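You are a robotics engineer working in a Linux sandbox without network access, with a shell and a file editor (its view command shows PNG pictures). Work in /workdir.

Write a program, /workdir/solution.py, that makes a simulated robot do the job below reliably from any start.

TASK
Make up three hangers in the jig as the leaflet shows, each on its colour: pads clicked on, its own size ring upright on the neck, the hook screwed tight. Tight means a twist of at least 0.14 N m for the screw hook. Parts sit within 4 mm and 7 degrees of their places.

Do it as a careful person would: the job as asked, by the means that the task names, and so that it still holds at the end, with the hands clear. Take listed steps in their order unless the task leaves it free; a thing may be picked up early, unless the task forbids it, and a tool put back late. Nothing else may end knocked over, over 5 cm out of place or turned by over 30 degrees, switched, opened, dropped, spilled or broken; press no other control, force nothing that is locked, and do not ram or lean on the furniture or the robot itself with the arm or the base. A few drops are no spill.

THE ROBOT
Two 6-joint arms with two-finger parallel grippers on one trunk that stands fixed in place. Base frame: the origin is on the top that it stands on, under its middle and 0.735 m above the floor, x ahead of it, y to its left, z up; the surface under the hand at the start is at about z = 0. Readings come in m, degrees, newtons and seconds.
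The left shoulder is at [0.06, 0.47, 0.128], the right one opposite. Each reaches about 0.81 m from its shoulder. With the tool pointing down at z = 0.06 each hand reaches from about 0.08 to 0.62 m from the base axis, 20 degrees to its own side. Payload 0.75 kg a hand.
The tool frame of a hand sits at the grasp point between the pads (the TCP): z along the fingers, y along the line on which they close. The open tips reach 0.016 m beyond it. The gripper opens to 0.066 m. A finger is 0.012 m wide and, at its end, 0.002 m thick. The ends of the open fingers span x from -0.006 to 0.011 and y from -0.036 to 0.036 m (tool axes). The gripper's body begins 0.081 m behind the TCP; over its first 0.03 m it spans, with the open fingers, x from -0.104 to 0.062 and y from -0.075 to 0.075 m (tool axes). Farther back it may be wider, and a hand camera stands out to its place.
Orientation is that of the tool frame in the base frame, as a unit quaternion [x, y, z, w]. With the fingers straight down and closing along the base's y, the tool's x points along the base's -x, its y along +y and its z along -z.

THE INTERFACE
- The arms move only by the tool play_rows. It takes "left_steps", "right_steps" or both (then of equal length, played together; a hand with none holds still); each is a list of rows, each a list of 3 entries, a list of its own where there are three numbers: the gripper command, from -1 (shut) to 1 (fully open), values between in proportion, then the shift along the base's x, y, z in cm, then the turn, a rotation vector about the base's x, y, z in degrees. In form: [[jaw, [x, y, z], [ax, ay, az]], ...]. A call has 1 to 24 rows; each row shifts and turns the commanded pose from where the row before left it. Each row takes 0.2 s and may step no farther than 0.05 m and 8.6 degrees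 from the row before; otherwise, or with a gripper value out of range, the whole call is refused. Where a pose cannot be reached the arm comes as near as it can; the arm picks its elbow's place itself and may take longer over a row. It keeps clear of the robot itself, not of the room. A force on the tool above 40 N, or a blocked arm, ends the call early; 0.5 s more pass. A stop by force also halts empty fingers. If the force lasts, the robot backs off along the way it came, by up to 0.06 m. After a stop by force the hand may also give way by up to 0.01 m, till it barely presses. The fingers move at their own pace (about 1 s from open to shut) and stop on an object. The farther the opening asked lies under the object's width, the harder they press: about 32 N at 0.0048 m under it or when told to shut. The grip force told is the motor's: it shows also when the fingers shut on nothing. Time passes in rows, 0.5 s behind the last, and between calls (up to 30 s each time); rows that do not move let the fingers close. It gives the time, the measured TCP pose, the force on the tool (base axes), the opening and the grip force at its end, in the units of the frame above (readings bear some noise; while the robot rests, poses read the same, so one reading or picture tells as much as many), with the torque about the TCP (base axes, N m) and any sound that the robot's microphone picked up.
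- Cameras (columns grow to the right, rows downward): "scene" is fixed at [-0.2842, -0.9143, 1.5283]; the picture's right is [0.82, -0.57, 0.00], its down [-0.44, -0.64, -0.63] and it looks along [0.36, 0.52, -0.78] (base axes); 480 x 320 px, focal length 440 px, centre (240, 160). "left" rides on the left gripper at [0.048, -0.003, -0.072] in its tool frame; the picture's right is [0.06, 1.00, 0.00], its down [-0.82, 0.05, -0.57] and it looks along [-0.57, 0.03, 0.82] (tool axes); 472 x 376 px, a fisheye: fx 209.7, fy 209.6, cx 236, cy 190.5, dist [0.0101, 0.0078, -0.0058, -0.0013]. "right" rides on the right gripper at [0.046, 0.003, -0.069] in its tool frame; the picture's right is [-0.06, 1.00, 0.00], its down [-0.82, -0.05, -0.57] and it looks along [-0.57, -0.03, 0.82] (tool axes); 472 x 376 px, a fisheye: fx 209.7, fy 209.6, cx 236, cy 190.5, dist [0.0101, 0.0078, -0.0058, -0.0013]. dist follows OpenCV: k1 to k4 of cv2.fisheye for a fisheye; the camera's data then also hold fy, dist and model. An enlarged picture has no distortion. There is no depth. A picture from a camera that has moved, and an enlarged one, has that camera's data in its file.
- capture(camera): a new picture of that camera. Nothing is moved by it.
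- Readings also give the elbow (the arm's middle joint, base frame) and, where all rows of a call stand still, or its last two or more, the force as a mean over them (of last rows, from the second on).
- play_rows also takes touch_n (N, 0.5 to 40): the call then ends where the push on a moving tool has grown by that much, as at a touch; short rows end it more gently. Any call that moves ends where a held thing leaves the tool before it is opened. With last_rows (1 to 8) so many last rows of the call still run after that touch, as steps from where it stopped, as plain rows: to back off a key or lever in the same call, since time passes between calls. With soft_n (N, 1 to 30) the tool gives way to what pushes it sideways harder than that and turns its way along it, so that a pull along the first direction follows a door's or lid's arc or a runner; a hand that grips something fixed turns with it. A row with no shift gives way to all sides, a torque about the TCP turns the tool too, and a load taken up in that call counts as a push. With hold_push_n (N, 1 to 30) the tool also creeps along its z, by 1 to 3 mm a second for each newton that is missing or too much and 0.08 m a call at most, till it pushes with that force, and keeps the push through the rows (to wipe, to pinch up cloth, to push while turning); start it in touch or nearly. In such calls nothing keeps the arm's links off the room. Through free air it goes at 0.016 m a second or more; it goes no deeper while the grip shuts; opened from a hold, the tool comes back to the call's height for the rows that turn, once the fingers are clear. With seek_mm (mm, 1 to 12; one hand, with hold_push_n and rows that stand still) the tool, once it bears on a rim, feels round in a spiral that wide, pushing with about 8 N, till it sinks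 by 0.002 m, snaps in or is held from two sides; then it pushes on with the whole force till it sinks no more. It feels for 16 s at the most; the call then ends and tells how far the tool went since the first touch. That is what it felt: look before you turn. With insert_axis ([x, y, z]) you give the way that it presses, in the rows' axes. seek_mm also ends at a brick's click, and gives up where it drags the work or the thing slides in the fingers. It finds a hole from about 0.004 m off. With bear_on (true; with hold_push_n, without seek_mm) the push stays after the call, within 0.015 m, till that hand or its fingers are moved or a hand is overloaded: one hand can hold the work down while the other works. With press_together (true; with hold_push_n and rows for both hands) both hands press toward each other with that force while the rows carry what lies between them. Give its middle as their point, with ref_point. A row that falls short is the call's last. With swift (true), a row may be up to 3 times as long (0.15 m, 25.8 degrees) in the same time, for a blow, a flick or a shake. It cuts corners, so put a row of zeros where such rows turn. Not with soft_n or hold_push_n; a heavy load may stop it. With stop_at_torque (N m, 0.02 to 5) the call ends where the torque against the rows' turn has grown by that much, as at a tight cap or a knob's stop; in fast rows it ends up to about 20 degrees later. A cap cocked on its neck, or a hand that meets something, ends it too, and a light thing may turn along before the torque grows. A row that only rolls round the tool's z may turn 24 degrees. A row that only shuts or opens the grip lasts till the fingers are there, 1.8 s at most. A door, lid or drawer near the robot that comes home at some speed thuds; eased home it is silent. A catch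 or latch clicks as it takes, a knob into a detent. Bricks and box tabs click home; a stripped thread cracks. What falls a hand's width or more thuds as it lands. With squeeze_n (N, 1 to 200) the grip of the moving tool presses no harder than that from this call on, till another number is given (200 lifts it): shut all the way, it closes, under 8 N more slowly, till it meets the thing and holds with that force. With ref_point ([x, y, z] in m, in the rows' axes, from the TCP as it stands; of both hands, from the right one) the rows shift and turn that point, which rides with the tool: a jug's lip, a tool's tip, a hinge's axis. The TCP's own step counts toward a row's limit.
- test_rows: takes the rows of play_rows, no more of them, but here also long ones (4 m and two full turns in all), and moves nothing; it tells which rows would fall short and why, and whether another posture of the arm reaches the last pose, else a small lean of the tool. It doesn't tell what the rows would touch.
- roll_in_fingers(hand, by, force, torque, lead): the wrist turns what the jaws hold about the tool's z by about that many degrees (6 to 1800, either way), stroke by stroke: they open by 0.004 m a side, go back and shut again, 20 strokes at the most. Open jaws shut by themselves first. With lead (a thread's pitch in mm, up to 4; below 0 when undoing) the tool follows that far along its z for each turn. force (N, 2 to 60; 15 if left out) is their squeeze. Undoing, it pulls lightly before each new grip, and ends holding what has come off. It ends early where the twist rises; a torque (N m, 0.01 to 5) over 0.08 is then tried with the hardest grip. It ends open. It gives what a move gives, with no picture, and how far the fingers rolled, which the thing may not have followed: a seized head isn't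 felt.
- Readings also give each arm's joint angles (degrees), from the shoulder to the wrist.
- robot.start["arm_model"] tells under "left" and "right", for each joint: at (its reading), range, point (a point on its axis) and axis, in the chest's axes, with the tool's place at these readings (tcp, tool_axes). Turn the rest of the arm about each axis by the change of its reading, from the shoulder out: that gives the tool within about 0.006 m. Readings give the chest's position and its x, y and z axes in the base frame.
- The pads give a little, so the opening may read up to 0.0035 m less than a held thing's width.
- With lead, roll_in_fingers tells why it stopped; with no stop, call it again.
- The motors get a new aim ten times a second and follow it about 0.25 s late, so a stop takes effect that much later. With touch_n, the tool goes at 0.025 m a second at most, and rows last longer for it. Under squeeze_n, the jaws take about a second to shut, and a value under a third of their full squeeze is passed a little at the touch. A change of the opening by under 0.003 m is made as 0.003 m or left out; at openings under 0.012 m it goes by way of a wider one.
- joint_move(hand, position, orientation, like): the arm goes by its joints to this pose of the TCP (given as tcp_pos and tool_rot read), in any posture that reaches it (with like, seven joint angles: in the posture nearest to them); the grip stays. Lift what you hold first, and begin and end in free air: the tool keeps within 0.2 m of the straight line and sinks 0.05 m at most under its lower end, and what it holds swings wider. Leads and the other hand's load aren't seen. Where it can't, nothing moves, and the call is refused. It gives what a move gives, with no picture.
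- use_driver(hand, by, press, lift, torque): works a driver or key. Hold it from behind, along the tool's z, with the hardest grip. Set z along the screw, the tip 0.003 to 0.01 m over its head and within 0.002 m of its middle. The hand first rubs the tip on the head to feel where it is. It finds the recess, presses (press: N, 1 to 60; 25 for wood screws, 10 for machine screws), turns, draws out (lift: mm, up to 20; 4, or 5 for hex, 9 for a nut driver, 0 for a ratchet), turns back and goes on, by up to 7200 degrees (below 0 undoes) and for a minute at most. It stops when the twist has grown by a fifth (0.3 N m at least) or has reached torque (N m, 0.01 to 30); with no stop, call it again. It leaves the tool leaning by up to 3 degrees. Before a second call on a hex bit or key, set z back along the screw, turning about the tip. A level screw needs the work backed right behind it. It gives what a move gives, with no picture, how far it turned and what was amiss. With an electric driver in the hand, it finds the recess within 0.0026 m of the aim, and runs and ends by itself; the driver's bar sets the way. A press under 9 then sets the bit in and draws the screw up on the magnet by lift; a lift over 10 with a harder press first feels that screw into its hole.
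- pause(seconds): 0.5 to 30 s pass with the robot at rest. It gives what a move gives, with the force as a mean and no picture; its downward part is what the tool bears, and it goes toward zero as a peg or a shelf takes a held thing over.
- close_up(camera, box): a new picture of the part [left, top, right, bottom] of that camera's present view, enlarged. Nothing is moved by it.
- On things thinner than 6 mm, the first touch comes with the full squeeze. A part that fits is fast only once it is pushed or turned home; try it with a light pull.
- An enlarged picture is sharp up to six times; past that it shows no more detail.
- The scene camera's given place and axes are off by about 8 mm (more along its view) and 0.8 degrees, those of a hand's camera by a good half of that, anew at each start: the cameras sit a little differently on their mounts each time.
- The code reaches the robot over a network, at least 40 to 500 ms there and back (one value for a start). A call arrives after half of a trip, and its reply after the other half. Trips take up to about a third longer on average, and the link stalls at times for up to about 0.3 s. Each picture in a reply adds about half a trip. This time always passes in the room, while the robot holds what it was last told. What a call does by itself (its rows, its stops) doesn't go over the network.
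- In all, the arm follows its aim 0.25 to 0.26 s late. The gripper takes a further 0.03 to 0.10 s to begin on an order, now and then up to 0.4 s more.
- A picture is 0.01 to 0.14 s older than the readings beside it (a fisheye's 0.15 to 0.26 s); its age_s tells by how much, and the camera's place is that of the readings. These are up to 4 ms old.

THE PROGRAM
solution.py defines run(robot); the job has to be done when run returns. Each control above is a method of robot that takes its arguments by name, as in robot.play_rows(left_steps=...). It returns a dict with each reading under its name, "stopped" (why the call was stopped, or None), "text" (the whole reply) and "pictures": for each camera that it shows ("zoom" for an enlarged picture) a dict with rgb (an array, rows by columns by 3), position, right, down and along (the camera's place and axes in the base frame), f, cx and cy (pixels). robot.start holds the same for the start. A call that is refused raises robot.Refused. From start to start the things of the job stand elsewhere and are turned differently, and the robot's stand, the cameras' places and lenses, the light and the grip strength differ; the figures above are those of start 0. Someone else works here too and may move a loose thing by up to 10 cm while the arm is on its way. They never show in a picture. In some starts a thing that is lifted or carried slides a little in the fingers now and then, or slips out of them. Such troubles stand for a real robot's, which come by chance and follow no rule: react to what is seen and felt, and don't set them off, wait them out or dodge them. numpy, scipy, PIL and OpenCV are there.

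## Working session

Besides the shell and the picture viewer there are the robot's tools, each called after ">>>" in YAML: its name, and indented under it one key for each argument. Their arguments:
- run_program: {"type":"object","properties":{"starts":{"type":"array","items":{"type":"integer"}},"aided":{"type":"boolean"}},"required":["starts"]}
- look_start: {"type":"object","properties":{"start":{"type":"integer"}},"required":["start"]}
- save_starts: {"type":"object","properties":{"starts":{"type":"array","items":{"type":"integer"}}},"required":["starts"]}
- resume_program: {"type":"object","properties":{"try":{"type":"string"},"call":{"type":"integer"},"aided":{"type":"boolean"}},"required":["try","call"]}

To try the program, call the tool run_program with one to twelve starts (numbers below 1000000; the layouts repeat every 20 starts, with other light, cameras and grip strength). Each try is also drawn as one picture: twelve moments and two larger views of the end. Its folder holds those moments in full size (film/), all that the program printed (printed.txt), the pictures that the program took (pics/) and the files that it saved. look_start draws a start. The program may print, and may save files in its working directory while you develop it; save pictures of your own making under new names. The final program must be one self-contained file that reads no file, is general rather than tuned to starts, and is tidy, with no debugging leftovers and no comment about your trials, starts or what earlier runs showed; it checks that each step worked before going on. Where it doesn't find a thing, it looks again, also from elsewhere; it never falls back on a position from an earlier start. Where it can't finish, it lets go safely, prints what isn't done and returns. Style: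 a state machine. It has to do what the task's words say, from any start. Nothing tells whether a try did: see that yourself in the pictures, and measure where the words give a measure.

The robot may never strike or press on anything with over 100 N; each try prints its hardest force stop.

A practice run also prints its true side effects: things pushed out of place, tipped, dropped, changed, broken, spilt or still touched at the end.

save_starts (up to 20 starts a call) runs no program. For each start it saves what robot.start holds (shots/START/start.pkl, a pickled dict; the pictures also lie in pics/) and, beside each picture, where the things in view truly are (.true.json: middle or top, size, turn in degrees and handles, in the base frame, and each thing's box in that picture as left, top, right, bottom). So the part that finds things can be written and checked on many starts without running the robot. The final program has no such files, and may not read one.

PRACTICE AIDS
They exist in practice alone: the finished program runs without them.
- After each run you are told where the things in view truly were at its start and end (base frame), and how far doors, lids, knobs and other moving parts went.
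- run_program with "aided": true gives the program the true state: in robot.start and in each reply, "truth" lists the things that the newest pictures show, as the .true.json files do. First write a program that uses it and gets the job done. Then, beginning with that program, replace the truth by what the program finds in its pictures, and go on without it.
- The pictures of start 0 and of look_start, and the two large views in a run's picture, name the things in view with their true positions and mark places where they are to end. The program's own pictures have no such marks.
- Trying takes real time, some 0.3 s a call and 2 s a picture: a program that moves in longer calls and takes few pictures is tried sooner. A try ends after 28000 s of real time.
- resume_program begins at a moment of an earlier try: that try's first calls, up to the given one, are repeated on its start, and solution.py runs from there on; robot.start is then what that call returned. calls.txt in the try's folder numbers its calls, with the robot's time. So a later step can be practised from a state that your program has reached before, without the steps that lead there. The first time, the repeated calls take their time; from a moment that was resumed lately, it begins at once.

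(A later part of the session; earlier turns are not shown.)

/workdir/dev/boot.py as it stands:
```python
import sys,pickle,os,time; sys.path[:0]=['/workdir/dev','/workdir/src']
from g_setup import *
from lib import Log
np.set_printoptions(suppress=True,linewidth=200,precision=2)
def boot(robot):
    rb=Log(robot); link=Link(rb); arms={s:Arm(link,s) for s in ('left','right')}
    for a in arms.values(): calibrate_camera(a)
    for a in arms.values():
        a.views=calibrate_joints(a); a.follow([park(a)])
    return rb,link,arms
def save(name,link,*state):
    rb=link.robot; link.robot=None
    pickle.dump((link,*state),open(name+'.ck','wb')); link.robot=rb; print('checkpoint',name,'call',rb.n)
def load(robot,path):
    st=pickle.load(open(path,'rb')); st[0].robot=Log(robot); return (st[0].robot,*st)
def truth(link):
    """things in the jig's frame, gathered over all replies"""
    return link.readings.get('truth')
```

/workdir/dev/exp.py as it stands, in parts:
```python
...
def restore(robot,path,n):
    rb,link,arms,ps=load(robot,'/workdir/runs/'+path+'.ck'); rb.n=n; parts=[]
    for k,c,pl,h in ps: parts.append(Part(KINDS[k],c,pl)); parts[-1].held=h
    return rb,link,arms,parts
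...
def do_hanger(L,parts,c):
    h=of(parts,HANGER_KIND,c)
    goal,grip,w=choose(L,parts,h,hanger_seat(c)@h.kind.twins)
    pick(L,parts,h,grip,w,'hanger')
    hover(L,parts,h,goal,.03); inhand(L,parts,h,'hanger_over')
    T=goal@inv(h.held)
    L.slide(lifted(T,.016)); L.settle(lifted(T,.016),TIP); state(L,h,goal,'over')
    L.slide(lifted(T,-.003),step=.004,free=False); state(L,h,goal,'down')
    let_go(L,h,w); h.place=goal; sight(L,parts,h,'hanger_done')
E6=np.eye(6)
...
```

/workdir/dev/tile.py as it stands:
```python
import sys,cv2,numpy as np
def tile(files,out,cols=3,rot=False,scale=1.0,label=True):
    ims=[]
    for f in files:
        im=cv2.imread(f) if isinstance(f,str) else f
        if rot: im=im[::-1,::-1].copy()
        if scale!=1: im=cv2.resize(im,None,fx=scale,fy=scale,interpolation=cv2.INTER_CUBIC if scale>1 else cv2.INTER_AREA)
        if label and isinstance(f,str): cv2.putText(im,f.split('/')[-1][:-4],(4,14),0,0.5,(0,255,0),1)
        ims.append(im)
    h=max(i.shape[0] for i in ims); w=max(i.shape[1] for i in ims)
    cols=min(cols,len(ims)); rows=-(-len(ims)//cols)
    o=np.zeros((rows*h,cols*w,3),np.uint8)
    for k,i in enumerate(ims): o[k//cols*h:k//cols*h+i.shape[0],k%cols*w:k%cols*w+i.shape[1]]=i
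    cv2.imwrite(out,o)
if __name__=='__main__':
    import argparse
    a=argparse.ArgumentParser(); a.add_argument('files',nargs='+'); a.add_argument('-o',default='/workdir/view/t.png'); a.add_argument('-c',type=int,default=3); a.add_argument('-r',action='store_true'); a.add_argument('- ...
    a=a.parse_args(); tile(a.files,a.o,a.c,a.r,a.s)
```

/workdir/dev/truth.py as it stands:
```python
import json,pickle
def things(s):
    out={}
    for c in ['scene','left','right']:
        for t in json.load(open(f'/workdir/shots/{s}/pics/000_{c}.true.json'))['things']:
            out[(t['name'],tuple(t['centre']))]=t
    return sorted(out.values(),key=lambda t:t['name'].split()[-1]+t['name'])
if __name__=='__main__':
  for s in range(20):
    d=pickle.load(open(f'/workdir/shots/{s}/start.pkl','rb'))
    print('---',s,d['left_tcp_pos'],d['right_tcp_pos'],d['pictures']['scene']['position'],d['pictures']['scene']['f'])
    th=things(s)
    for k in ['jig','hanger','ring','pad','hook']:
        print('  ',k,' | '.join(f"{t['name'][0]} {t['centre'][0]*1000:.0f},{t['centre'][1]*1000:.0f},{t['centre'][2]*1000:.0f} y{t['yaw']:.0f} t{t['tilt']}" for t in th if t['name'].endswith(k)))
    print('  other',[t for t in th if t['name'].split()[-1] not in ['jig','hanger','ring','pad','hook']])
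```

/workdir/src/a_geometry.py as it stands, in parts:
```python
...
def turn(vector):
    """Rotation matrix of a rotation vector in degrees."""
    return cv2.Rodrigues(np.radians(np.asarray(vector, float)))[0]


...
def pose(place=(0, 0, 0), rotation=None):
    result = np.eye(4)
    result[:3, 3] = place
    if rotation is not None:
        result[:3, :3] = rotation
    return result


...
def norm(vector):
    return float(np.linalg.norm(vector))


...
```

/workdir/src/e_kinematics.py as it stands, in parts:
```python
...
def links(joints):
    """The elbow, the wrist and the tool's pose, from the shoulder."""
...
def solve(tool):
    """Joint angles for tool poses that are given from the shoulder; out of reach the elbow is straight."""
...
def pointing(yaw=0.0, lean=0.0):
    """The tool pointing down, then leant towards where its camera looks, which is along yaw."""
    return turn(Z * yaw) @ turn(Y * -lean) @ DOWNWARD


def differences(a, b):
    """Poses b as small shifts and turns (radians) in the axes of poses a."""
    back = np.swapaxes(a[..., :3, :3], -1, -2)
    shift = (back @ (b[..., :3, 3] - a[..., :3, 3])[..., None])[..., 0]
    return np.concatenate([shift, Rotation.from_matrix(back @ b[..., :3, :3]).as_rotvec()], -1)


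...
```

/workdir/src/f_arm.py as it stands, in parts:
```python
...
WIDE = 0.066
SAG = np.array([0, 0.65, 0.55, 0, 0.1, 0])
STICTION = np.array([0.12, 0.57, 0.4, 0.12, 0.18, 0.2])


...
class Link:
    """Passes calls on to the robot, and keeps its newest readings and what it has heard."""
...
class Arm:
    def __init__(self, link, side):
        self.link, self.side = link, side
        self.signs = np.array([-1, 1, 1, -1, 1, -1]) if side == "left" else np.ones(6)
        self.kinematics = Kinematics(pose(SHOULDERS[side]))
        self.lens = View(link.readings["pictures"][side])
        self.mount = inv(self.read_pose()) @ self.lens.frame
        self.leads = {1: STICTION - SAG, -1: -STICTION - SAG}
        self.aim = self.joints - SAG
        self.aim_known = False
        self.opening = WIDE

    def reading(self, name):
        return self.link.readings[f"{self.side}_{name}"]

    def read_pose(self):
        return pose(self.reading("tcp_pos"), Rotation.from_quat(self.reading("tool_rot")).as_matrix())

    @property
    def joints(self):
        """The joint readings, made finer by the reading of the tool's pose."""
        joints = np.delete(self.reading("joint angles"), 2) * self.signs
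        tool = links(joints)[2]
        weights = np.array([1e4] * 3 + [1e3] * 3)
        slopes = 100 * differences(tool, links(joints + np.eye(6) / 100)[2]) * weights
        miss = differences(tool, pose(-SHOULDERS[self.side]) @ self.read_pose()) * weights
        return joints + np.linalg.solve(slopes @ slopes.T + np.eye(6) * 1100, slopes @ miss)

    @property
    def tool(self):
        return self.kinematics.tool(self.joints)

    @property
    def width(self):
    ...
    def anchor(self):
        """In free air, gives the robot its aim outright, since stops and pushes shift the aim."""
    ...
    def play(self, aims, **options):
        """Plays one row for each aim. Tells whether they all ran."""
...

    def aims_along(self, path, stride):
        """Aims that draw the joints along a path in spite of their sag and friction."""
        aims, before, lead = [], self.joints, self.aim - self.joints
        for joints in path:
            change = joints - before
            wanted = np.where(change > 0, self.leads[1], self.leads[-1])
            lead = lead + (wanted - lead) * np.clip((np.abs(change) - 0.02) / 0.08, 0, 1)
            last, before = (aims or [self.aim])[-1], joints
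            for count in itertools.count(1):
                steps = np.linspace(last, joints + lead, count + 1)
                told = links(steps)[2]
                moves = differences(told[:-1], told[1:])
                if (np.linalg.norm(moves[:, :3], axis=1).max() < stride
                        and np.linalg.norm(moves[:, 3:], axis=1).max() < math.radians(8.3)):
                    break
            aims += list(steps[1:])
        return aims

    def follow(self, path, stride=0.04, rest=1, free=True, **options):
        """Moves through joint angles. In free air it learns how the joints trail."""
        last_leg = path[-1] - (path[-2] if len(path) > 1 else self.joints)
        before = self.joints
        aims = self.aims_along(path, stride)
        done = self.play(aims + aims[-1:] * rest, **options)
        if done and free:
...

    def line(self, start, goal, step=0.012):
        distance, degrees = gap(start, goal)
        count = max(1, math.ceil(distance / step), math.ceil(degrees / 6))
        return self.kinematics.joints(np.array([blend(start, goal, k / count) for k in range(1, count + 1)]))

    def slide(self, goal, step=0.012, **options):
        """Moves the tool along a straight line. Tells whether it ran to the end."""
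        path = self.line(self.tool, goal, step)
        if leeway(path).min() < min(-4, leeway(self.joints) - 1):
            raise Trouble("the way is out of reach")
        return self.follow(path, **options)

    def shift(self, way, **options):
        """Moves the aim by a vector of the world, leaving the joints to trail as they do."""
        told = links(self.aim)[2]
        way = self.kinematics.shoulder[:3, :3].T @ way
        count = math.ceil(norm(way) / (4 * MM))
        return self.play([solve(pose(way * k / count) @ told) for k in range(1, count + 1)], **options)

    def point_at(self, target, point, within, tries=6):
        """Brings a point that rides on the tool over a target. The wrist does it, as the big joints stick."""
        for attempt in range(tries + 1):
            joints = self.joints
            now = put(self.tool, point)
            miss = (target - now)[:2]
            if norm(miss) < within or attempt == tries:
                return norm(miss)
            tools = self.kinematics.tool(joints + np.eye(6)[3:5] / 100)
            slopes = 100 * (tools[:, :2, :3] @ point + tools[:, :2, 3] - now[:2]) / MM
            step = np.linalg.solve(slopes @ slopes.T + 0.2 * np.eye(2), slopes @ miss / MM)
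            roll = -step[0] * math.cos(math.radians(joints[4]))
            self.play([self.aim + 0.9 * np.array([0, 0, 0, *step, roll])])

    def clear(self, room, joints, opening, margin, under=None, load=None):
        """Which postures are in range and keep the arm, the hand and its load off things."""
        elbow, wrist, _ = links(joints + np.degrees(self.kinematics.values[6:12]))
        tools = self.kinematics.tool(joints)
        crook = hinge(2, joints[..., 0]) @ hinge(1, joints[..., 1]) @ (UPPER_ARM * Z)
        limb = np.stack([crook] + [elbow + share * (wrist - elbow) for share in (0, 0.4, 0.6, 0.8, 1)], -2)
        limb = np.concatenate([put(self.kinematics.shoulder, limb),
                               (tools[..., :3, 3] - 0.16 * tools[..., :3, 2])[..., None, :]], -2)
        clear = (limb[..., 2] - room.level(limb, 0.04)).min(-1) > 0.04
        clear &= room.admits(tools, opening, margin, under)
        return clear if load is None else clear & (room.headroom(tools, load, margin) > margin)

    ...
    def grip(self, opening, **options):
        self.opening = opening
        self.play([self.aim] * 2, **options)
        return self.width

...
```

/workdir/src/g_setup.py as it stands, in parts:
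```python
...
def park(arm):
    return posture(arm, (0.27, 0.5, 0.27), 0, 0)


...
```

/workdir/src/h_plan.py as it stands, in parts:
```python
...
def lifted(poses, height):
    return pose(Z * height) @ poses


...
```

>>> resume_program:
  try: "013_start15"
  call: 199

```text
start 15: the program ran to its end; ended at 333 s after 54 calls; force stops 0; side effects: none; picture: runs/021_start15/film.png
truly, at the start (base frame, m): yellow hanger middle [0.37, 0.267, 0.055], turned 0.0 degrees; yellow size ring middle [0.544, -0.257, 0.014], turned -134.0 degrees; red hanger middle [0.37, 0.329, 0.055], turned 0.0 degrees; red size ring middle [0.511, -0.064, 0.019], turned -35.0 degrees; blue hanger middle [0.316, 0.175, 0.055], turned -6.0 degrees; blue size ring middle [0.355, -0.457, 0.008], turned -109.0 degrees; screw hook middle [0.254, -0.324, 0.018], turned -75.0 degrees; shoulder pad middle [0.255, -0.22, 0.022], turned -90.0 degrees; shoulder pad middle [0.211, -0.104, 0.022], turned 104.0 degrees; screw hook middle [0.485, -0.293, 0.056], turned -55.0 degrees; shoulder pad middle [0.195, -0.282, 0.017], turned -123.0 degrees; shoulder pad middle [0.45, -0.374, 0.022], turned 89.0 degrees; screw hook middle [0.322, -0.21, 0.018], turned 146.0 degrees; shoulder pad middle [0.25, -0.417, 0.022], turned 76.0 degrees; shoulder pad middle [0.365, -0.366, 0.022], turned -15.0 degrees; hanger jig middle [0.37, -0.01, 0.027], turned -90.0 degrees
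truly, at the end (base frame, m): yellow hanger middle [0.29, -0.011, 0.075], turned -90.0 degrees; yellow size ring middle [0.544, -0.257, 0.014], turned -134.0 degrees; red hanger middle [0.37, -0.01, 0.075], turned 90.0 degrees; red size ring middle [0.417, 0.127, 0.043], turned 4.0 degrees; blue hanger middle [0.451, -0.009, 0.075], turned 90.0 degrees; blue size ring middle [0.355, -0.457, 0.008], turned -109.0 degrees; screw hook middle [0.254, -0.324, 0.018], turned -75.0 degrees; shoulder pad middle [0.255, -0.22, 0.022], turned -90.0 degrees; shoulder pad middle [0.211, -0.104, 0.022], turned 104.0 degrees; screw hook middle [0.29, -0.011, 0.154], turned -32.0 degrees; shoulder pad middle [0.195, -0.282, 0.017], turned -123.0 degrees; shoulder pad middle [0.45, -0.374, 0.022], turned 89.0 degrees; screw hook middle [0.322, -0.21, 0.018], turned 146.0 degrees; shoulder pad middle [0.25, -0.417, 0.022], turned 76.0 degrees; shoulder pad middle [0.365, -0.366, 0.022], turned -15.0 degrees; hanger jig middle [0.37, -0.01, 0.027], turned -90.0 degrees
(np.float64(-6.894246120619012), array([  25.17,   14.23,  110.35,   76.44,   75.94, -125.85]), 5, 110, -1)
first share 0.76 [-79.8  -0.5 125.1] [-1.1 -0.3 20.2] yaw 20.2
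[-63.78  28.72  54.48  -2.31  86.16 -82.54] 10
True
stroke 0 [-63.83  29.52  53.01  -1.81  87.81 -82.99] [0.95 1.15 0.07]
    7.0 [ 0.03 -1.74  0.06  0.12 -0.56  0.34] [0.4, -2.5, -0.1] [0.11, 0.09, -0.03] 0.0046 3.5 []
    96.6 [ 0.03 -1.7   0.05  0.03 -0.55  0.76] [2.6, -5.7, -0.5] [0.08, 0.11, 0.02] 0.0046 3.2 []
after0 share 0.75 [-79.7  -0.3 124.5] [   0.4   -1.6 -158.4] yaw -158.4
stroke 1 [-63.81  29.28  52.87  -2.12  87.67 -82.32] [0.42 0.22 3.19]
    6.9 [ 0.01 -1.57  0.11 -0.09 -0.69  0.45] [-1.8, 3.1, -4.3] [-0.18, -0.06, 0.06] 0.0044 2.2 []
    97.1 [ 0.01 -1.51  0.    0.02 -0.58  0.24] [-2.4, 4.1, -4.0] [-0.11, -0.1, 0.02] 0.0044 2.8 []
after1 share 0.78 [-79.8  -0.9 123.9] [-1.1 -0.4 20.4] yaw 20.4
stroke 2 [-63.79  29.06  52.99  -2.2   87.52 -82.32] [0.31 0.24 4.61]
    7.0 [ 0.   -1.39  0.25 -0.07 -0.61  0.36] [2.4, -6.2, 1.8] [0.13, 0.12, -0.02] 0.0044 2.7 []
    96.9 [-0.01 -1.39  0.32 -0.07 -0.54  0.48] [1.6, -3.6, 1.1] [0.09, 0.08, 0.02] 0.0044 3.5 []
after2 share 0.79 [-79.5  -1.4 123.3] [   0.4   -1.5 -159.5] yaw -159.5
stroke 3 [-63.79  28.97  53.    -2.2   87.32 -82.11] [ 0.54 -0.25  5.54]
    6.9 [ 0.01 -1.27  0.15  0.05 -0.61  0.44] [-1.6, 1.7, 0.1] [-0.08, 0.0, 0.0] 0.0044 3.1 []
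    96.8 [ 0.01 -1.27  0.33 -0.04 -0.74  0.56] [-1.9, 3.0, -0.1] [-0.06, 0.01, 0.07] 0.0044 3.6 []
after3 share 0.78 [-79.7  -2.  122.9] [-1.1 -0.2 21.2] yaw 21.2
stroke 4 [-63.77  28.91  52.69  -2.38  87.48 -82.29] [ 0.14 -0.67  7.83]
    7.1 [-0.06 -1.3   0.84  0.23 -1.01  0.28] [1.8, -3.6, 5.0] [0.08, 0.15, 0.05] 0.0044 2.3 []
    97.0 [-0.03 -1.07  0.52 -0.22 -0.56  0.37] [1.4, -3.3, 3.1] [-0.05, 0.05, 0.02] 0.0035 0.4 []
after4 share 0.29 [-79.5  -2.5 122.9] [   0.3   -0.6 -156.4] yaw -156.4
stroke 5 [-63.71  28.73  52.62  -2.57  87.9  -82.18] [-0.61  0.61  9.56]
    7.4 [-0.24 -0.96  0.44 -0.26 -1.02 -0.03] [-0.9, 3.1, 0.1] [0.09, 0.07, -0.01] 0.004 0.0 []
    97.0 [-0.01 -0.97  0.43 -0.26 -0.53  0.37] [3.6, -5.2, 7.6] [0.22, 0.02, 0.04] 0.0042 0.1 []
after5 share 0.27 [-79.3  -2.9 123.4] [-0.4 -0.5 26.8] yaw 26.8
checkpoint turned call 253
```

```bash
cd /workdir; python3 dev/tile.py $(ls runs/021_start15/v* | grep -v w.png) $(ls runs/021_start15/v*w.png) -c 7 -s 0.45
```

```text
(no output)
```

View /workdir/view/t.png

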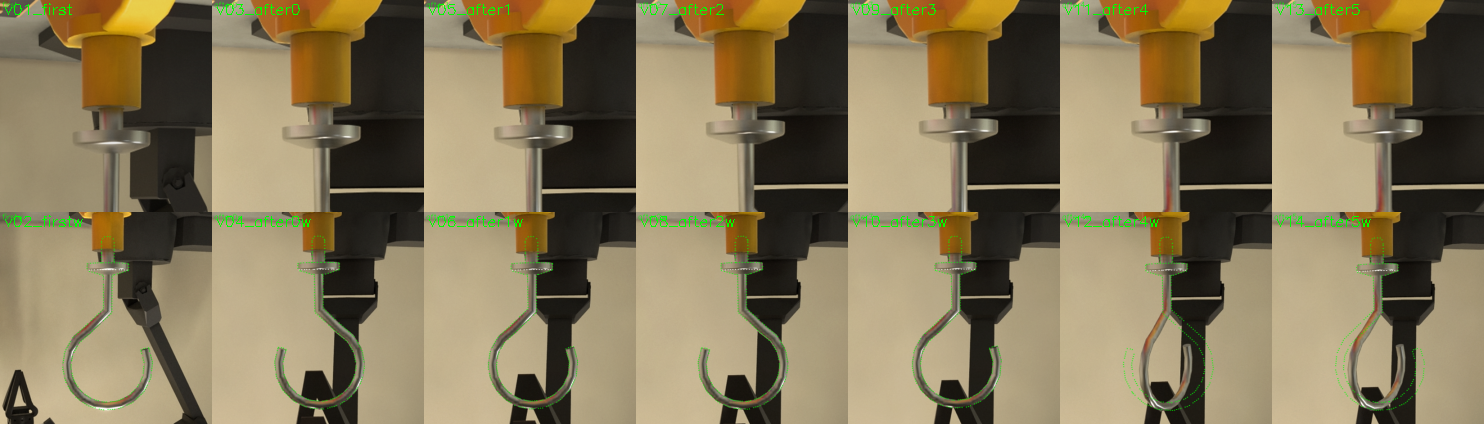

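```bash
cd /workdir; cat > solution.py <<'EOF'
import sys; sys.path.insert(0,'/workdir/dev')
from exp import *
def run(robot):
    rb=Log(robot); link=Link(rb); arms={s:Arm(link,s) for s in ('left','right')}; data=[]
    for A in arms.values():
        A.anchor(); A.follow([park(A)])
    for A in arms.values():
        s=1 if A.side=='left' else -1
        for q2,q3,lean in ((-20,105,0),(0,100,0),(15,75,0),(28,55,10),(30,75,45),(40,55,35)):
            q=np.array([-35*s,q2,q3,0,180-q2-q3-lean,0.]); out=[]
            for way in (1,-1):
                d=np.array([1,1,1,1,1,1.])*way*3
                A.leads={1:E6[0]*0,-1:E6[0]*0}; A.aim_known=True
                A.play(A.aims_along([q-d],.04)); A.play([q-d/2,q,q]); out.append(A.joints-q); F=A.reading('ft_force')
                A.grip(0); A.grip(.05); A.play([q+E6[5]*15,q+E6[5]*30,q+E6[5]*15,q]); out.append(A.joints-q)
            out=np.array(out); data.append((A.side,q,out))
            print(A.side[0],q2,q3,lean,'sag',(out[0]+out[2])/2,'fr',(out[2]-out[0])/2,'creep',(out[1]-out[0])[1:3],(out[3]-out[2])[1:3])
        A.follow([park(A)])
    pickle.dump(data,open('fric.pkl','wb'))
EOF
```

```text
(no output)
```

>>> run_program:
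  starts: [15,0,7,9]

```text
start 15: the program ran to its end; ended at 189 s after 126 calls; force stops 0; side effects: none; picture: runs/022_start15/film.png
truly, at the start (base frame, m): yellow hanger middle [0.37, 0.267, 0.055], turned 0.0 degrees; yellow size ring middle [0.544, -0.257, 0.014], turned -134.0 degrees; red hanger middle [0.37, 0.329, 0.055], turned 0.0 degrees; red size ring middle [0.511, -0.064, 0.019], turned -35.0 degrees; blue hanger middle [0.316, 0.175, 0.055], turned -6.0 degrees; blue size ring middle [0.355, -0.457, 0.008], turned -109.0 degrees; screw hook middle [0.254, -0.324, 0.018], turned -75.0 degrees; shoulder pad middle [0.255, -0.22, 0.022], turned -90.0 degrees; shoulder pad middle [0.211, -0.104, 0.022], turned 104.0 degrees; screw hook middle [0.485, -0.293, 0.056], turned -55.0 degrees; shoulder pad middle [0.195, -0.282, 0.017], turned -123.0 degrees; shoulder pad middle [0.45, -0.374, 0.022], turned 89.0 degrees; screw hook middle [0.322, -0.21, 0.018], turned 146.0 degrees; shoulder pad middle [0.25, -0.417, 0.022], turned 76.0 degrees; shoulder pad middle [0.365, -0.366, 0.022], turned -15.0 degrees; hanger jig middle [0.37, -0.01, 0.027], turned -90.0 degrees
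truly, at the end (base frame, m): yellow hanger middle [0.37, 0.267, 0.055], turned 0.0 degrees; red hanger middle [0.37, 0.329, 0.055], turned 0.0 degrees; red size ring middle [0.511, -0.064, 0.019], turned -35.0 degrees; blue hanger middle [0.316, 0.175, 0.055], turned -6.0 degrees; blue size ring middle [0.355, -0.457, 0.008], turned -109.0 degrees; screw hook middle [0.254, -0.324, 0.018], turned -75.0 degrees; shoulder pad middle [0.255, -0.22, 0.022], turned -90.0 degrees; shoulder pad middle [0.211, -0.104, 0.022], turned 104.0 degrees; screw hook middle [0.485, -0.293, 0.056], turned -55.0 degrees; shoulder pad middle [0.195, -0.282, 0.017], turned -123.0 degrees; shoulder pad middle [0.45, -0.374, 0.022], turned 89.0 degrees; screw hook middle [0.322, -0.21, 0.018], turned 146.0 degrees; shoulder pad middle [0.25, -0.417, 0.022], turned 76.0 degrees; shoulder pad middle [0.365, -0.366, 0.022], turned -15.0 degrees; yellow rain smock middle [0.401, -0.685, 0.034], its own corners (two of the hem, then the upper outer ends) [[0.368, -0.694, 0.006], [0.352, -0.71, 0.007], [0.397, -0.795, 0.005], [0.321, -0.595, 0.005]], the middle of its top edge [0.539, -0.72, 0.005], 25% lying open; smock tub middle [0.4, -0.7, 0.035], turned -90.0 degrees
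l -20 105 0 sag [ 0.11  0.55  0.56 -0.05  0.05  0.24] fr [0.01 0.41 0.62 0.25 0.06 0.06] creep [0.13 0.23] [-0.25 -0.58]
l 0 100 0 sag [-0.1   0.56  0.67 -0.06 -0.   -0.01] fr [ 0.33  0.53  0.45 -0.04  0.21  0.3 ] creep [0.2  0.26] [-0.17 -0.54]
l 15 75 0 sag [-0.22  0.75  0.58  0.    0.11 -0.21] fr [0.21 0.97 0.03 0.21 0.28 0.22] creep [ 0.46 -0.  ] [-0.14 -0.13]
l 28 55 10 sag [ 0.15  1.55 -0.14 -0.2   0.35  0.24] fr [0.12 0.8  0.47 0.1  0.15 0.15] creep [0.05 0.61] [-0.22 -0.25]
l 30 75 45 sag [-0.    1.19  0.55  0.18  0.15  0.04] fr [-0.07  1.1  -0.25 -0.1   0.45  0.34] creep [0.2  0.16] [-0.13 -0.15]
l 40 55 35 sag [ 0.01  1.34  0.26 -0.11  0.49  0.13] fr [ 0.22  0.7   0.65 -0.1  -0.    0.45] creep [0.14 0.57] [-0.2  -0.47]
r -20 105 0 sag [-0.15  0.62  0.22  0.03  0.31 -0.29] fr [0.01 0.3  0.53 0.05 0.15 0.1 ] creep [0.01 0.39] [-0.22 -0.14]
r 0 100 0 sag [-0.17  0.68  0.44 -0.03  0.21 -0.35] fr [ 0.1   0.55  0.42  0.17  0.22 -0.02] creep [0.09 0.26] [-0.21 -0.11]
r 15 75 0 sag [-0.03  0.9   0.61 -0.04 -0.04  0.02] fr [0.03 0.68 0.41 0.05 0.07 0.1 ] creep [0.24 0.26] [-0.11 -0.51]
r 28 55 10 sag [-0.08  1.14  0.08  0.09  0.42 -0.23] fr [ 0.04  0.61  0.69 -0.01  0.05  0.15] creep [0.26 0.89] [-0.39 -0.28]
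r 30 75 45 sag [-0.04  1.07  0.73  0.02  0.07 -0.08] fr [-0.19  0.72  0.73  0.19  0.09 -0.11] creep [0.05 0.26] [-0.15 -0.39]
r 40 55 35 sag [ 0.08  1.51  0.2  -0.14  0.26  0.06] fr [-0.12  0.92  0.36  0.16  0.3   0.15] creep [0.19 0.14] [-0.42  0.22]

start 0: the program ran to its end; ended at 201 s after 126 calls; force stops 0; side effects: none; picture: runs/022_start0/film.png
truly, at the start (base frame, m): yellow hanger middle [0.37, 0.367, 0.055], turned 0.0 degrees; yellow size ring middle [0.404, -0.148, 0.019], turned -45.0 degrees; red hanger middle [0.417, 0.445, 0.055], turned 3.0 degrees; red size ring middle [0.187, -0.049, 0.013], turned -85.0 degrees; blue hanger middle [0.37, 0.305, 0.055], turned 0.0 degrees; blue size ring middle [0.363, -0.339, 0.014], turned -43.0 degrees; screw hook middle [0.514, -0.002, 0.017], turned 138.0 degrees; shoulder pad middle [0.429, -0.205, 0.022], turned 100.0 degrees; shoulder pad middle [0.547, -0.182, 0.017], turned 72.0 degrees; screw hook middle [0.54, -0.325, 0.007], turned -13.0 degrees; shoulder pad middle [0.308, -0.177, 0.022], turned -169.0 degrees; shoulder pad middle [0.224, -0.117, 0.022], turned -175.0 degrees; screw hook middle [0.469, -0.295, 0.018], turned -110.0 degrees; shoulder pad middle [0.245, -0.299, 0.022], turned 39.0 degrees; shoulder pad middle [0.196, 0.014, 0.019], turned 172.0 degrees; hanger jig middle [0.37, 0.09, 0.027], turned -90.0 degrees
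truly, at the end (base frame, m): yellow hanger middle [0.37, 0.367, 0.055], turned 0.0 degrees; yellow size ring middle [0.404, -0.148, 0.019], turned -45.0 degrees; red hanger middle [0.417, 0.445, 0.055], turned 3.0 degrees; red size ring middle [0.187, -0.049, 0.013], turned -85.0 degrees; blue hanger middle [0.37, 0.305, 0.055], turned 0.0 degrees; blue size ring middle [0.363, -0.339, 0.014], turned -43.0 degrees; screw hook middle [0.514, -0.002, 0.017], turned 138.0 degrees; shoulder pad middle [0.429, -0.205, 0.022], turned 100.0 degrees; shoulder pad middle [0.547, -0.182, 0.017], turned 72.0 degrees; screw hook middle [0.54, -0.325, 0.007], turned -13.0 degrees; shoulder pad middle [0.308, -0.177, 0.022], turned -169.0 degrees; shoulder pad middle [0.224, -0.117, 0.022], turned -175.0 degrees; screw hook middle [0.469, -0.295, 0.018], turned -110.0 degrees; shoulder pad middle [0.245, -0.299, 0.022], turned 39.0 degrees; shoulder pad middle [0.196, 0.014, 0.019], turned 172.0 degrees; yellow rain smock middle [0.401, -0.585, 0.034], its own corners (two of the hem, then the upper outer ends) [[0.368, -0.594, 0.006], [0.352, -0.61, 0.007], [0.397, -0.695, 0.005], [0.321, -0.495, 0.005]], the middle of its top edge [0.539, -0.62, 0.005], 25% lying open
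l -20 105 0 sag [-0.03  0.38  0.62  0.1  -0.12  0.03] fr [0.17 0.39 0.41 0.11 0.17 0.35] creep [0.12 0.24] [-0.07 -0.34]
l 0 100 0 sag [-0.09  0.97  0.39  0.14 -0.02  0.09] fr [-0.01  0.66  0.31  0.15  0.2   0.1 ] creep [0.11 0.23] [-0.33 -0.11]
l 15 75 0 sag [0.03 0.91 0.55 0.08 0.04 0.03] fr [0.24 0.77 0.14 0.19 0.35 0.35] creep [0.23 0.13] [-0.15 -0.19]
l 28 55 10 sag [-0.    1.    0.68  0.01 -0.02  0.04] fr [-0.01  0.8   0.5   0.1   0.1   0.16] creep [0.28 0.12] [-0.28 -0.18]
l 30 75 45 sag [ 0.13  1.05  0.9  -0.16 -0.4   0.34] fr [-0.13  0.86  0.28  0.36  0.19 -0.15] creep [0.12 0.09] [-0.18 -0.27]
l 40 55 35 sag [-0.07  1.5   0.32  0.09  0.21 -0.07] fr [-0.1   1.02 -0.11  0.3   0.49 -0.06] creep [0.28 0.19] [-0.44  0.07]
r -20 105 0 sag [ 0.13  0.47  0.5  -0.05  0.02  0.02] fr [0.15 0.42 0.59 0.06 0.06 0.01] creep [0.13 0.33] [-0.19 -0.33]
r 0 100 0 sag [ 0.12  0.95  0.24 -0.25  0.04  0.21] fr [0.23 0.54 0.51 0.05 0.32 0.31] creep [0.24 0.2 ] [-0.2  -0.16]
r 15 75 0 sag [-0.21  1.12  0.55 -0.   -0.12 -0.34] fr [ 0.09  0.71  0.64  0.09 -0.01 -0.04] creep [0.2  0.19] [-0.25 -0.38]
r 28 55 10 sag [-0.1   1.15  0.47 -0.1  -0.03 -0.23] fr [0.08 0.74 0.48 0.09 0.2  0.05] creep [0.33 0.54] [-0.3  -0.25]
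r 30 75 45 sag [-0.15  1.26  0.37  0.26  0.22 -0.34] fr [ 0.07  0.76  0.69 -0.45  0.14  0.54] creep [0.15 0.42] [-0.14 -0.57]
r 40 55 35 sag [-0.11  1.44  0.46  0.12 -0.01 -0.33] fr [0.06 1.1  0.03 0.11 0.49 0.26] creep [ 0.24 -0.02] [-0.34 -0.18]

start 7: the program ran to its end; ended at 207 s after 126 calls; force stops 0; side effects: none; picture: runs/022_start7/film.png
truly, at the start (base frame, m): yellow hanger middle [0.37, 0.267, 0.055], turned 0.0 degrees; yellow size ring middle [0.401, -0.389, 0.019], turned -132.0 degrees; red hanger middle [0.382, 0.401, 0.051], turned 166.0 degrees; red size ring middle [0.206, -0.256, 0.019], turned 67.0 degrees; blue hanger middle [0.37, 0.205, 0.055], turned 0.0 degrees; blue size ring middle [0.427, -0.339, 0.019], turned -108.0 degrees; screw hook middle [0.549, -0.367, 0.012], turned -68.0 degrees; shoulder pad middle [0.212, -0.331, 0.022], turned -5.0 degrees; shoulder pad middle [0.269, -0.292, 0.022], turned -89.0 degrees; screw hook middle [0.314, -0.205, 0.018], turned 131.0 degrees; shoulder pad middle [0.216, -0.143, 0.022], turned -22.0 degrees; shoulder pad middle [0.536, -0.439, 0.017], turned 117.0 degrees; screw hook middle [0.454, -0.191, 0.018], turned -88.0 degrees; shoulder pad middle [0.24, -0.44, 0.017], turned -152.0 degrees; shoulder pad middle [0.414, -0.252, 0.022], turned 159.0 degrees; hanger jig middle [0.37, -0.01, 0.027], turned -90.0 degrees
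truly, at the end (base frame, m): yellow hanger middle [0.37, 0.267, 0.055], turned 0.0 degrees; yellow size ring middle [0.401, -0.389, 0.019], turned -132.0 degrees; red hanger middle [0.382, 0.401, 0.051], turned 166.0 degrees; red size ring middle [0.206, -0.256, 0.019], turned 67.0 degrees; blue hanger middle [0.37, 0.205, 0.055], turned 0.0 degrees; blue size ring middle [0.427, -0.339, 0.019], turned -108.0 degrees; screw hook middle [0.549, -0.367, 0.012], turned -68.0 degrees; shoulder pad middle [0.212, -0.331, 0.022], turned -5.0 degrees; shoulder pad middle [0.269, -0.292, 0.022], turned -89.0 degrees; screw hook middle [0.314, -0.205, 0.018], turned 131.0 degrees; shoulder pad middle [0.216, -0.143, 0.022], turned -22.0 degrees; shoulder pad middle [0.536, -0.439, 0.017], turned 117.0 degrees; screw hook middle [0.454, -0.191, 0.018], turned -88.0 degrees; shoulder pad middle [0.24, -0.44, 0.017], turned -152.0 degrees; shoulder pad middle [0.414, -0.252, 0.022], turned 159.0 degrees; yellow rain smock middle [0.401, -0.685, 0.034], its own corners (two of the hem, then the upper outer ends) [[0.368, -0.694, 0.006], [0.352, -0.71, 0.007], [0.397, -0.795, 0.005], [0.321, -0.595, 0.005]], the middle of its top edge [0.539, -0.72, 0.005], 25% lying open
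l -20 105 0 sag [ 0.13  0.6   0.21 -0.04  0.11  0.09] fr [0.28 0.31 0.6  0.25 0.11 0.3 ] creep [0.21 0.3 ] [-0.21 -0.3 ]
l 0 100 0 sag [ 0.21  0.77  0.67 -0.04 -0.15  0.25] fr [-0.08  0.67  0.03  0.37  0.39 -0.05] creep [0.13 0.3 ] [-0.24 -0.29]
l 15 75 0 sag [ 0.23  1.05  0.15 -0.06  0.29  0.04] fr [0.27 0.77 0.18 0.16 0.31 0.24] creep [0.13 0.53] [-0.18 -0.23]
l 28 55 10 sag [-0.06  1.5  -0.26 -0.    0.15  0.04] fr [ 0.12  1.51 -1.34 -0.02  0.96  0.26] creep [ 0.33 -0.09] [-0.96  1.53]
l 30 75 45 sag [-0.07  1.11  0.19 -0.06  0.54  0.04] fr [ 0.03  0.79  0.69 -0.05 -0.16  0.25] creep [0.21 0.42] [-0.2 -0.2]
l 40 55 35 sag [-0.15  1.04  0.58  0.15  0.41 -0.16] fr [-0.15  0.79  0.65  0.23  0.    0.13] creep [0.18 0.61] [-0.29 -0.52]
r -20 105 0 sag [-0.14  0.64  0.31  0.01  0.11 -0.16] fr [0.26 0.44 0.68 0.1  0.01 0.15] creep [0.26 0.32] [-0.36 -0.38]
r 0 100 0 sag [-0.23  0.49  0.97 -0.09 -0.23 -0.29] fr [-0.05  0.89 -0.02  0.1   0.2   0.09] creep [0.42 0.16] [-0.07 -0.44]
r 15 75 0 sag [-0.12  0.69  0.83 -0.14 -0.21 -0.14] fr [0.04 0.48 0.43 0.14 0.3  0.34] creep [0.19 0.27] [-0.09 -0.38]
r 28 55 10 sag [ 0.01  0.91  1.2  -0.04 -0.37 -0.03] fr [-0.12  0.86  0.19  0.05  0.46 -0.05] creep [ 0.44 -0.23] [-0.46 -0.21]
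r 30 75 45 sag [-0.06  1.17  0.47 -0.04  0.16 -0.24] fr [0.02 0.66 0.69 0.03 0.19 0.24] creep [0.22 0.13] [-0.17 -0.36]
r 40 55 35 sag [-0.05  1.52  0.11 -0.08  0.48 -0.04] fr [-0.21  1.44 -0.85  0.31  0.9   0.05] creep [ 0.53 -0.28] [-0.53  0.41]

start 9: the program ran to its end; ended at 185 s after 126 calls; force stops 0; side effects: none; picture: runs/022_start9/film.png
truly, at the start (base frame, m): yellow hanger middle [0.47, 0.4, 0.051], turned 177.0 degrees; yellow size ring middle [0.547, -0.246, 0.013], turned 8.0 degrees; red hanger middle [0.421, 0.513, 0.051], turned 22.0 degrees; red size ring middle [0.218, -0.182, 0.019], turned -38.0 degrees; blue hanger middle [0.37, 0.305, 0.055], turned 0.0 degrees; blue size ring middle [0.427, -0.171, 0.019], turned 149.0 degrees; screw hook middle [0.554, -0.336, 0.011], turned -147.0 degrees; shoulder pad middle [0.293, -0.158, 0.022], turned 145.0 degrees; shoulder pad middle [0.513, -0.173, 0.022], turned -37.0 degrees; screw hook middle [0.523, -0.036, 0.018], turned 86.0 degrees; shoulder pad middle [0.381, -0.274, 0.022], turned -142.0 degrees; shoulder pad middle [0.251, -0.355, 0.011], turned -7.0 degrees; screw hook middle [0.469, -0.333, 0.014], turned 65.0 degrees; shoulder pad middle [0.313, -0.343, 0.017], turned 74.0 degrees; shoulder pad middle [0.314, -0.237, 0.022], turned 25.0 degrees; hanger jig middle [0.37, 0.09, 0.027], turned -90.0 degrees
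truly, at the end (base frame, m): yellow hanger middle [0.47, 0.4, 0.051], turned 177.0 degrees; yellow size ring middle [0.547, -0.246, 0.013], turned 8.0 degrees; red hanger middle [0.421, 0.513, 0.051], turned 22.0 degrees; red size ring middle [0.218, -0.182, 0.019], turned -38.0 degrees; blue hanger middle [0.37, 0.305, 0.055], turned 0.0 degrees; blue size ring middle [0.427, -0.171, 0.019], turned 149.0 degrees; screw hook middle [0.554, -0.336, 0.011], turned -147.0 degrees; shoulder pad middle [0.293, -0.158, 0.022], turned 145.0 degrees; shoulder pad middle [0.513, -0.173, 0.022], turned -37.0 degrees; screw hook middle [0.523, -0.037, 0.016], turned 86.0 degrees; shoulder pad middle [0.381, -0.274, 0.022], turned -142.0 degrees; shoulder pad middle [0.251, -0.355, 0.011], turned -7.0 degrees; screw hook middle [0.469, -0.333, 0.014], turned 65.0 degrees; shoulder pad middle [0.313, -0.343, 0.017], turned 74.0 degrees; shoulder pad middle [0.314, -0.237, 0.022], turned 25.0 degrees; yellow rain smock middle [0.401, -0.585, 0.034], its own corners (two of the hem, then the upper outer ends) [[0.368, -0.594, 0.006], [0.352, -0.61, 0.007], [0.397, -0.695, 0.005], [0.321, -0.495, 0.005]], the middle of its top edge [0.539, -0.62, 0.005], 25% lying open
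l -20 105 0 sag [ 0.16  0.61  0.31 -0.05  0.1   0.25] fr [0.17 0.16 0.57 0.27 0.29 0.25] creep [0.16 0.34] [-0.14 -0.25]
l 0 100 0 sag [-0.03  0.8   0.34  0.08  0.09 -0.  ] fr [-0.22  0.87 -0.06  0.18  0.52 -0.11] creep [0.5  0.02] [-0.28 -0.11]
l 15 75 0 sag [ 0.05  0.96  0.46  0.04 -0.1   0.14] fr [0.03 0.57 0.57 0.25 0.2  0.15] creep [0.3 0.4] [-0.1  -0.53]
l 28 55 10 sag [ 0.04  1.21  0.29 -0.06  0.18 -0.  ] fr [ 0.03  0.59  0.69  0.03 -0.    0.2 ] creep [0.07 0.49] [-0.12 -0.49]
l 30 75 45 sag [ 0.14  1.24  0.49 -0.35  0.24  0.5 ] fr [-0.14  0.89  0.21  0.46  0.25 -0.19] creep [0.17 0.25] [-0.15 -0.19]
l 40 55 35 sag [ 0.08  1.19  0.87  0.09 -0.15  0.08] fr [-0.35  0.76  0.7   0.49  0.19 -0.31] creep [ 0.39 -0.1 ] [-0.37 -0.71]
r -20 105 0 sag [ 0.04  0.49  0.5  -0.17 -0.1   0.  ] fr [0.23 0.27 0.58 0.22 0.11 0.29] creep [0.17 0.19] [-0.04 -0.36]
r 0 100 0 sag [-0.11  0.43  0.88 -0.1  -0.1  -0.04] fr [-0.09  0.64  0.09  0.1   0.69  0.14] creep [ 0.59 -0.03] [-0.16 -0.15]
r 15 75 0 sag [ 0.06  0.87  0.77 -0.1  -0.11  0.01] fr [-0.13  0.84  0.15  0.22  0.51  0.1 ] creep [0.36 0.18] [-0.19 -0.33]
r 28 55 10 sag [-0.05  1.25  0.15 -0.04  0.3  -0.03] fr [-0.04  1.05 -0.07  0.16  0.49  0.04] creep [0.25 0.28] [-0.4   0.16]
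r 30 75 45 sag [-0.11  1.16  0.7   0.12  0.08 -0.43] fr [-0.17  0.68  0.56  0.29  0.31 -0.26] creep [0.15 0.28] [-0.13 -0.26]
r 40 55 35 sag [ 0.08  1.29  0.61 -0.09  0.08  0.05] fr [-0.26  1.14  0.09  0.39  0.4  -0.15] creep [0.27 0.16] [-0.2  -0.28]
```

```bash
cd /workdir; python3 - <<'EOF'
s=open('src/f_arm.py').read()
s=s.replace('''SAG = np.array([0, 0.65, 0.55, 0, 0.1, 0])
STICTION = np.array([0.12, 0.57, 0.4, 0.12, 0.18, 0.2])
''','''JOINT = np.eye(6)


def sag(joints):
    """By how many degrees the joints would hang under their aims if they had no friction."""
    return np.array([0, 2.35 * norm(links(joints)[1][:2]), 0.45, 0, 0.1, 0])


def stiction(joints):
    """How many degrees an aim has to lead before its joint follows."""
    return np.array([0.08, 1.65 * norm(links(joints)[1][:2]), 0.42, 0.12, 0.25, 0.18])
''')
s=s.replace('''        self.leads = {1: STICTION - SAG, -1: -STICTION - SAG}
        self.aim = self.joints - SAG
''','''        self.aim = self.neutral
''')
s=s.replace("self.joints - SAG","self.neutral")
s=s.replace('''    @property
    def tool(self):''','''    @property
    def neutral(self):
        """The aim under which no joint tends to move."""
        joints = self.joints
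        return joints - sag(joints)

    @property
    def tool(self):''')
a=s.index("    def aims_along"); b=s.index("    def line(")
s=s[:a]+'''    def aims_along(self, path, stride):
        """Aims that draw the joints along a path in spite of their sag and friction."""
        aims, before = [], self.joints
        pull = (self.aim - self.neutral) / stiction(before)
        for joints in path:
            change = joints - before
            pull = pull + (np.sign(change) - pull) * np.clip((np.abs(change) - 0.02) / 0.08, 0, 1)
            last, before = (aims or [self.aim])[-1], joints
            for count in itertools.count(1):
                steps = np.linspace(last, joints - sag(joints) + pull * stiction(joints), count + 1)
                told = links(steps)[2]
                moves = differences(told[:-1], told[1:])
                if (np.linalg.norm(moves[:, :3], axis=1).max() < stride
                        and np.linalg.norm(moves[:, 3:], axis=1).max() < math.radians(8.3)):
                    break
            aims += list(steps[1:])
        return aims

    def follow(self, path, stride=0.04, rest=1, **options):
        """Moves through joint angles. Tells whether it ran to the end."""
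        aims = self.aims_along(path, stride)
        return self.play(aims + aims[-1:] * rest, **options)

'''+s[b:]
a=s.index("    def point_at"); b=s.index("    def clear(")
s=s[:a]+'''    def levers(self, point):
        """How a point that rides on the tool moves for a degree of each joint."""
        joints = self.joints
        tools = self.kinematics.tool(joints + JOINT / 100)
        return 100 * (tools[:, :3, :3] @ point + tools[:, :3, 3] - put(self.kinematics.tool(joints), point))

    def dip(self, depth, point, **options):
        """Lowers or raises a point that rides on the tool by the shoulder alone, which keeps it on its line."""
        step = -depth / self.levers(point)[1, 2]
        slack = np.sign(step) * stiction(self.joints)[1] - (self.aim - self.neutral)[1]
        step += 0.8 * slack * (slack * step > 0)
        count = math.ceil(abs(step) / 0.45)
        return self.play([self.aim + JOINT[1] * step * k / count for k in range(1, count + 1)], **options)

    def relax(self):
        """Takes the strain off the shoulder and the elbow, so that they stay where they are."""
        self.aim = self.aim + 0
        return self.aim + (self.neutral - self.aim) * (JOINT[1] + JOINT[2])

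    def point_at(self, target, point, within, leeway_up=None, tries=6):
        """Brings a point that rides on the tool to a target. The wrist aims it, as the big joints stick."""
        for attempt in range(tries + 1):
            miss = target - put(self.tool, point)
            level = leeway_up is None or abs(miss[2]) < leeway_up
            if level and norm(miss[:2]) < within or attempt == tries:
                return norm(miss[:2])
            if not level:
                self.dip(-miss[2], point)
                continue
            slopes = self.levers(point)[3:5, :2] / MM
            step = np.linalg.solve(slopes @ slopes.T + 0.2 * np.eye(2), slopes @ miss[:2] / MM)
            roll = -step[0] * math.cos(math.radians(self.joints[4]))
            self.play([(self.aim if leeway_up is None else self.relax()) + 0.9 * np.array([0, 0, 0, *step, roll])])

'''+s[b:]
open('src/f_arm.py','w').write(s)
EOF
sed -i 's/,free=False//g' dev/exp.py
cat > solution.py <<'EOF'
import sys; sys.path.insert(0,'/workdir/dev')
from exp import *
def run(robot):
    rb,link,arms,parts=restore(robot,'012_start15/hangers',110); L,R=arms['left'],arms['right']
    A=R; A.anchor(); pt=Z*.01; rng=np.random.default_rng(1)
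    for name,r,lean in (('far',.603,25),('mid',.53,10),('near',.44,0)):
        res={0:[],1:[]}
        for k in range(8):
            yaw=20+rng.uniform(-3,3); target=put(A.kinematics.shoulder,turn(Z*yaw)@[r,0,0]); target[2]=.124
            T=pose(target,pointing(yaw,lean))@pose(-pt)
            A.slide(lifted(T,.03)) if k else A.follow([A.kinematics.joints(lifted(T,.03))])
            A.slide(T,step=.006); e0=(put(A.tool,pt)-target)*1e3; n=rb.n
            A.point_at(target,pt,.0004,.0015,9); e1=(put(A.tool,pt)-target)*1e3; n=rb.n-n
            if k%2: A.shift(-Z*.008)
            else: A.dip(.008,pt)
            e2=(put(A.tool,pt)-target)*1e3
            print(name,'q3 %.0f'%A.joints[2],'slide',e0.round(1),n,'aimed',e1.round(1),('dip  ','shift')[k%2],(e2-e1).round(1))
EOF
```

```text
(no output)
```

>>> resume_program:
  try: "012_start15"
  call: 110

```text
start 15: the program ran to its end; ended at 387 s after 209 calls; force stops 0; side effects: none; picture: runs/023_start15/film.png
truly, at the start (base frame, m): yellow hanger middle [0.37, 0.267, 0.055], turned 0.0 degrees; yellow size ring middle [0.544, -0.257, 0.014], turned -134.0 degrees; red hanger middle [0.37, 0.329, 0.055], turned 0.0 degrees; red size ring middle [0.511, -0.064, 0.019], turned -35.0 degrees; blue hanger middle [0.316, 0.175, 0.055], turned -6.0 degrees; blue size ring middle [0.355, -0.457, 0.008], turned -109.0 degrees; screw hook middle [0.254, -0.324, 0.018], turned -75.0 degrees; shoulder pad middle [0.255, -0.22, 0.022], turned -90.0 degrees; shoulder pad middle [0.211, -0.104, 0.022], turned 104.0 degrees; screw hook middle [0.485, -0.293, 0.056], turned -55.0 degrees; shoulder pad middle [0.195, -0.282, 0.017], turned -123.0 degrees; shoulder pad middle [0.45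, -0.374, 0.022], turned 89.0 degrees; screw hook middle [0.322, -0.21, 0.018], turned 146.0 degrees; shoulder pad middle [0.25, -0.417, 0.022], turned 76.0 degrees; shoulder pad middle [0.365, -0.366, 0.022], turned -15.0 degrees; hanger jig middle [0.37, -0.01, 0.027], turned -90.0 degrees
truly, at the end (base frame, m): yellow hanger middle [0.29, -0.01, 0.075], turned -90.0 degrees; yellow size ring middle [0.544, -0.257, 0.014], turned -134.0 degrees; red hanger middle [0.37, -0.011, 0.075], turned 90.0 degrees; red size ring middle [0.511, -0.064, 0.019], turned -35.0 degrees; blue hanger middle [0.451, -0.009, 0.075], turned 90.0 degrees; blue size ring middle [0.355, -0.457, 0.008], turned -109.0 degrees; screw hook middle [0.254, -0.324, 0.018], turned -75.0 degrees; shoulder pad middle [0.255, -0.22, 0.022], turned -90.0 degrees; shoulder pad middle [0.211, -0.104, 0.022], turned 104.0 degrees; screw hook middle [0.485, -0.293, 0.056], turned -55.0 degrees; shoulder pad middle [0.195, -0.282, 0.017], turned -123.0 degrees; shoulder pad middle [0.45, -0.374, 0.022], turned 89.0 degrees; screw hook middle [0.322, -0.21, 0.018], turned 146.0 degrees; shoulder pad middle [0.25, -0.417, 0.022], turned 76.0 degrees; shoulder pad middle [0.365, -0.366, 0.022], turned -15.0 degrees; hanger jig middle [0.37, -0.01, 0.027], turned -90.0 degrees
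far q3 62 slide [-0.3  0.3  0.4] 1 aimed [ 0.   0.2 -1. ] dip   [ 1.2  0.2 -4.5]
far q3 63 slide [-0.8  1.1 -1. ] 6 aimed [ 0.2 -0.2  0.4] shift [-0.4 -0.3 -4.8]
far q3 62 slide [ 0.9 -0.5 -0.2] 5 aimed [ 0.4 -0.  -0.4] dip   [-0.1  1.  -5.1]
far q3 62 slide [ 0.1 -1.  -1. ] 9 aimed [-0.3  0.3  1.4] shift [ 0.2  0.  -4.3]
far q3 63 slide [-0.5 -0.9 -0.4] 8 aimed [-0.2  0.2 -0.6] dip   [-0.5 -0.2 -6.2]
far q3 63 slide [-0.1  0.3  0.3] 0 aimed [-0.1  0.3  0.3] shift [ 0.4  0.1 -7.2]
far q3 61 slide [0.3 1.5 1.3] 8 aimed [ 0.1 -0.3  0.2] dip   [-0.5  0.1 -3.1]
far q3 64 slide [-0.2  0.1  0.3] 0 aimed [-0.2  0.1  0.3] shift [-0.4 -0.4 -7.9]
mid q3 68 slide [-0.3  0.6 -0.6] 3 aimed [ 0.1 -0.3 -0.5] dip   [ 0.3 -1.2 -6.5]
mid q3 69 slide [ 0.2 -0.3 -0.6] 0 aimed [ 0.2 -0.3 -0.6] shift [-0.5 -0.1 -6.8]
mid q3 69 slide [-0.8  1.   0.5] 9 aimed [0.7 0.6 1.7] dip   [ -0.7  -0.2 -10.2]
mid q3 69 slide [ 0.1 -0.3  1.2] 0 aimed [ 0.1 -0.3  1.2] shift [ 0.2 -0.1 -8. ]
mid q3 68 slide [ 0.7 -0.1  1.7] 7 aimed [-0.3 -0.1  0.3] dip   [-0.4  0.6 -3.3]
mid q3 69 slide [-0.5  0.5  0.6] 3 aimed [ 0.2 -0.3  0.8] shift [ 0.9  0.9 -4.6]
mid q3 69 slide [-1.2 -0.2 -0.7] 5 aimed [0.1 0.1 0.4] dip   [-0.5 -0.5 -4.9]
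mid q3 70 slide [-1.1 -0.3  1.4] 9 aimed [-0.4  0.2 -0.5] shift [ 2.   0.5 -2.8]
near q3 86 slide [-0.3 -0.7  0.6] 9 aimed [-0.1  0.4 -0.7] dip   [ 0.2 -1.2 -3.6]
near q3 86 slide [-0.2  1.2  1.4] 7 aimed [-0.4  0.1  0.9] shift [ 1.6  0.6 -4. ]
near q3 85 slide [-0.2 -1.2  1.5] 9 aimed [-0.1  0.2  0.3] dip   [-0.6 -0.7 -4.3]
near q3 86 slide [-0.3  0.4  1. ] 5 aimed [ 0.4 -0.1  0.9] shift [ 1.1  0.4 -3.8]
near q3 85 slide [0.6 0.2 1.6] 7 aimed [0.2 0.3 0.4] dip   [-1.  -0.8 -3.3]
near q3 85 slide [ 0.1 -0.9  1.9] 9 aimed [-0.4 -0.4 -0.2] shift [ 1.9  0.7 -2. ]
near q3 84 slide [ 1.5 -1.1  2.8] 9 aimed [-0.1 -0.7  0.7] dip   [ 1.4  0.6 -5.3]
near q3 85 slide [-1.3  1.1  2.1] 9 aimed [-0.4  0.4  0.7] shift [ 2.6  1.2 -2.2]
```

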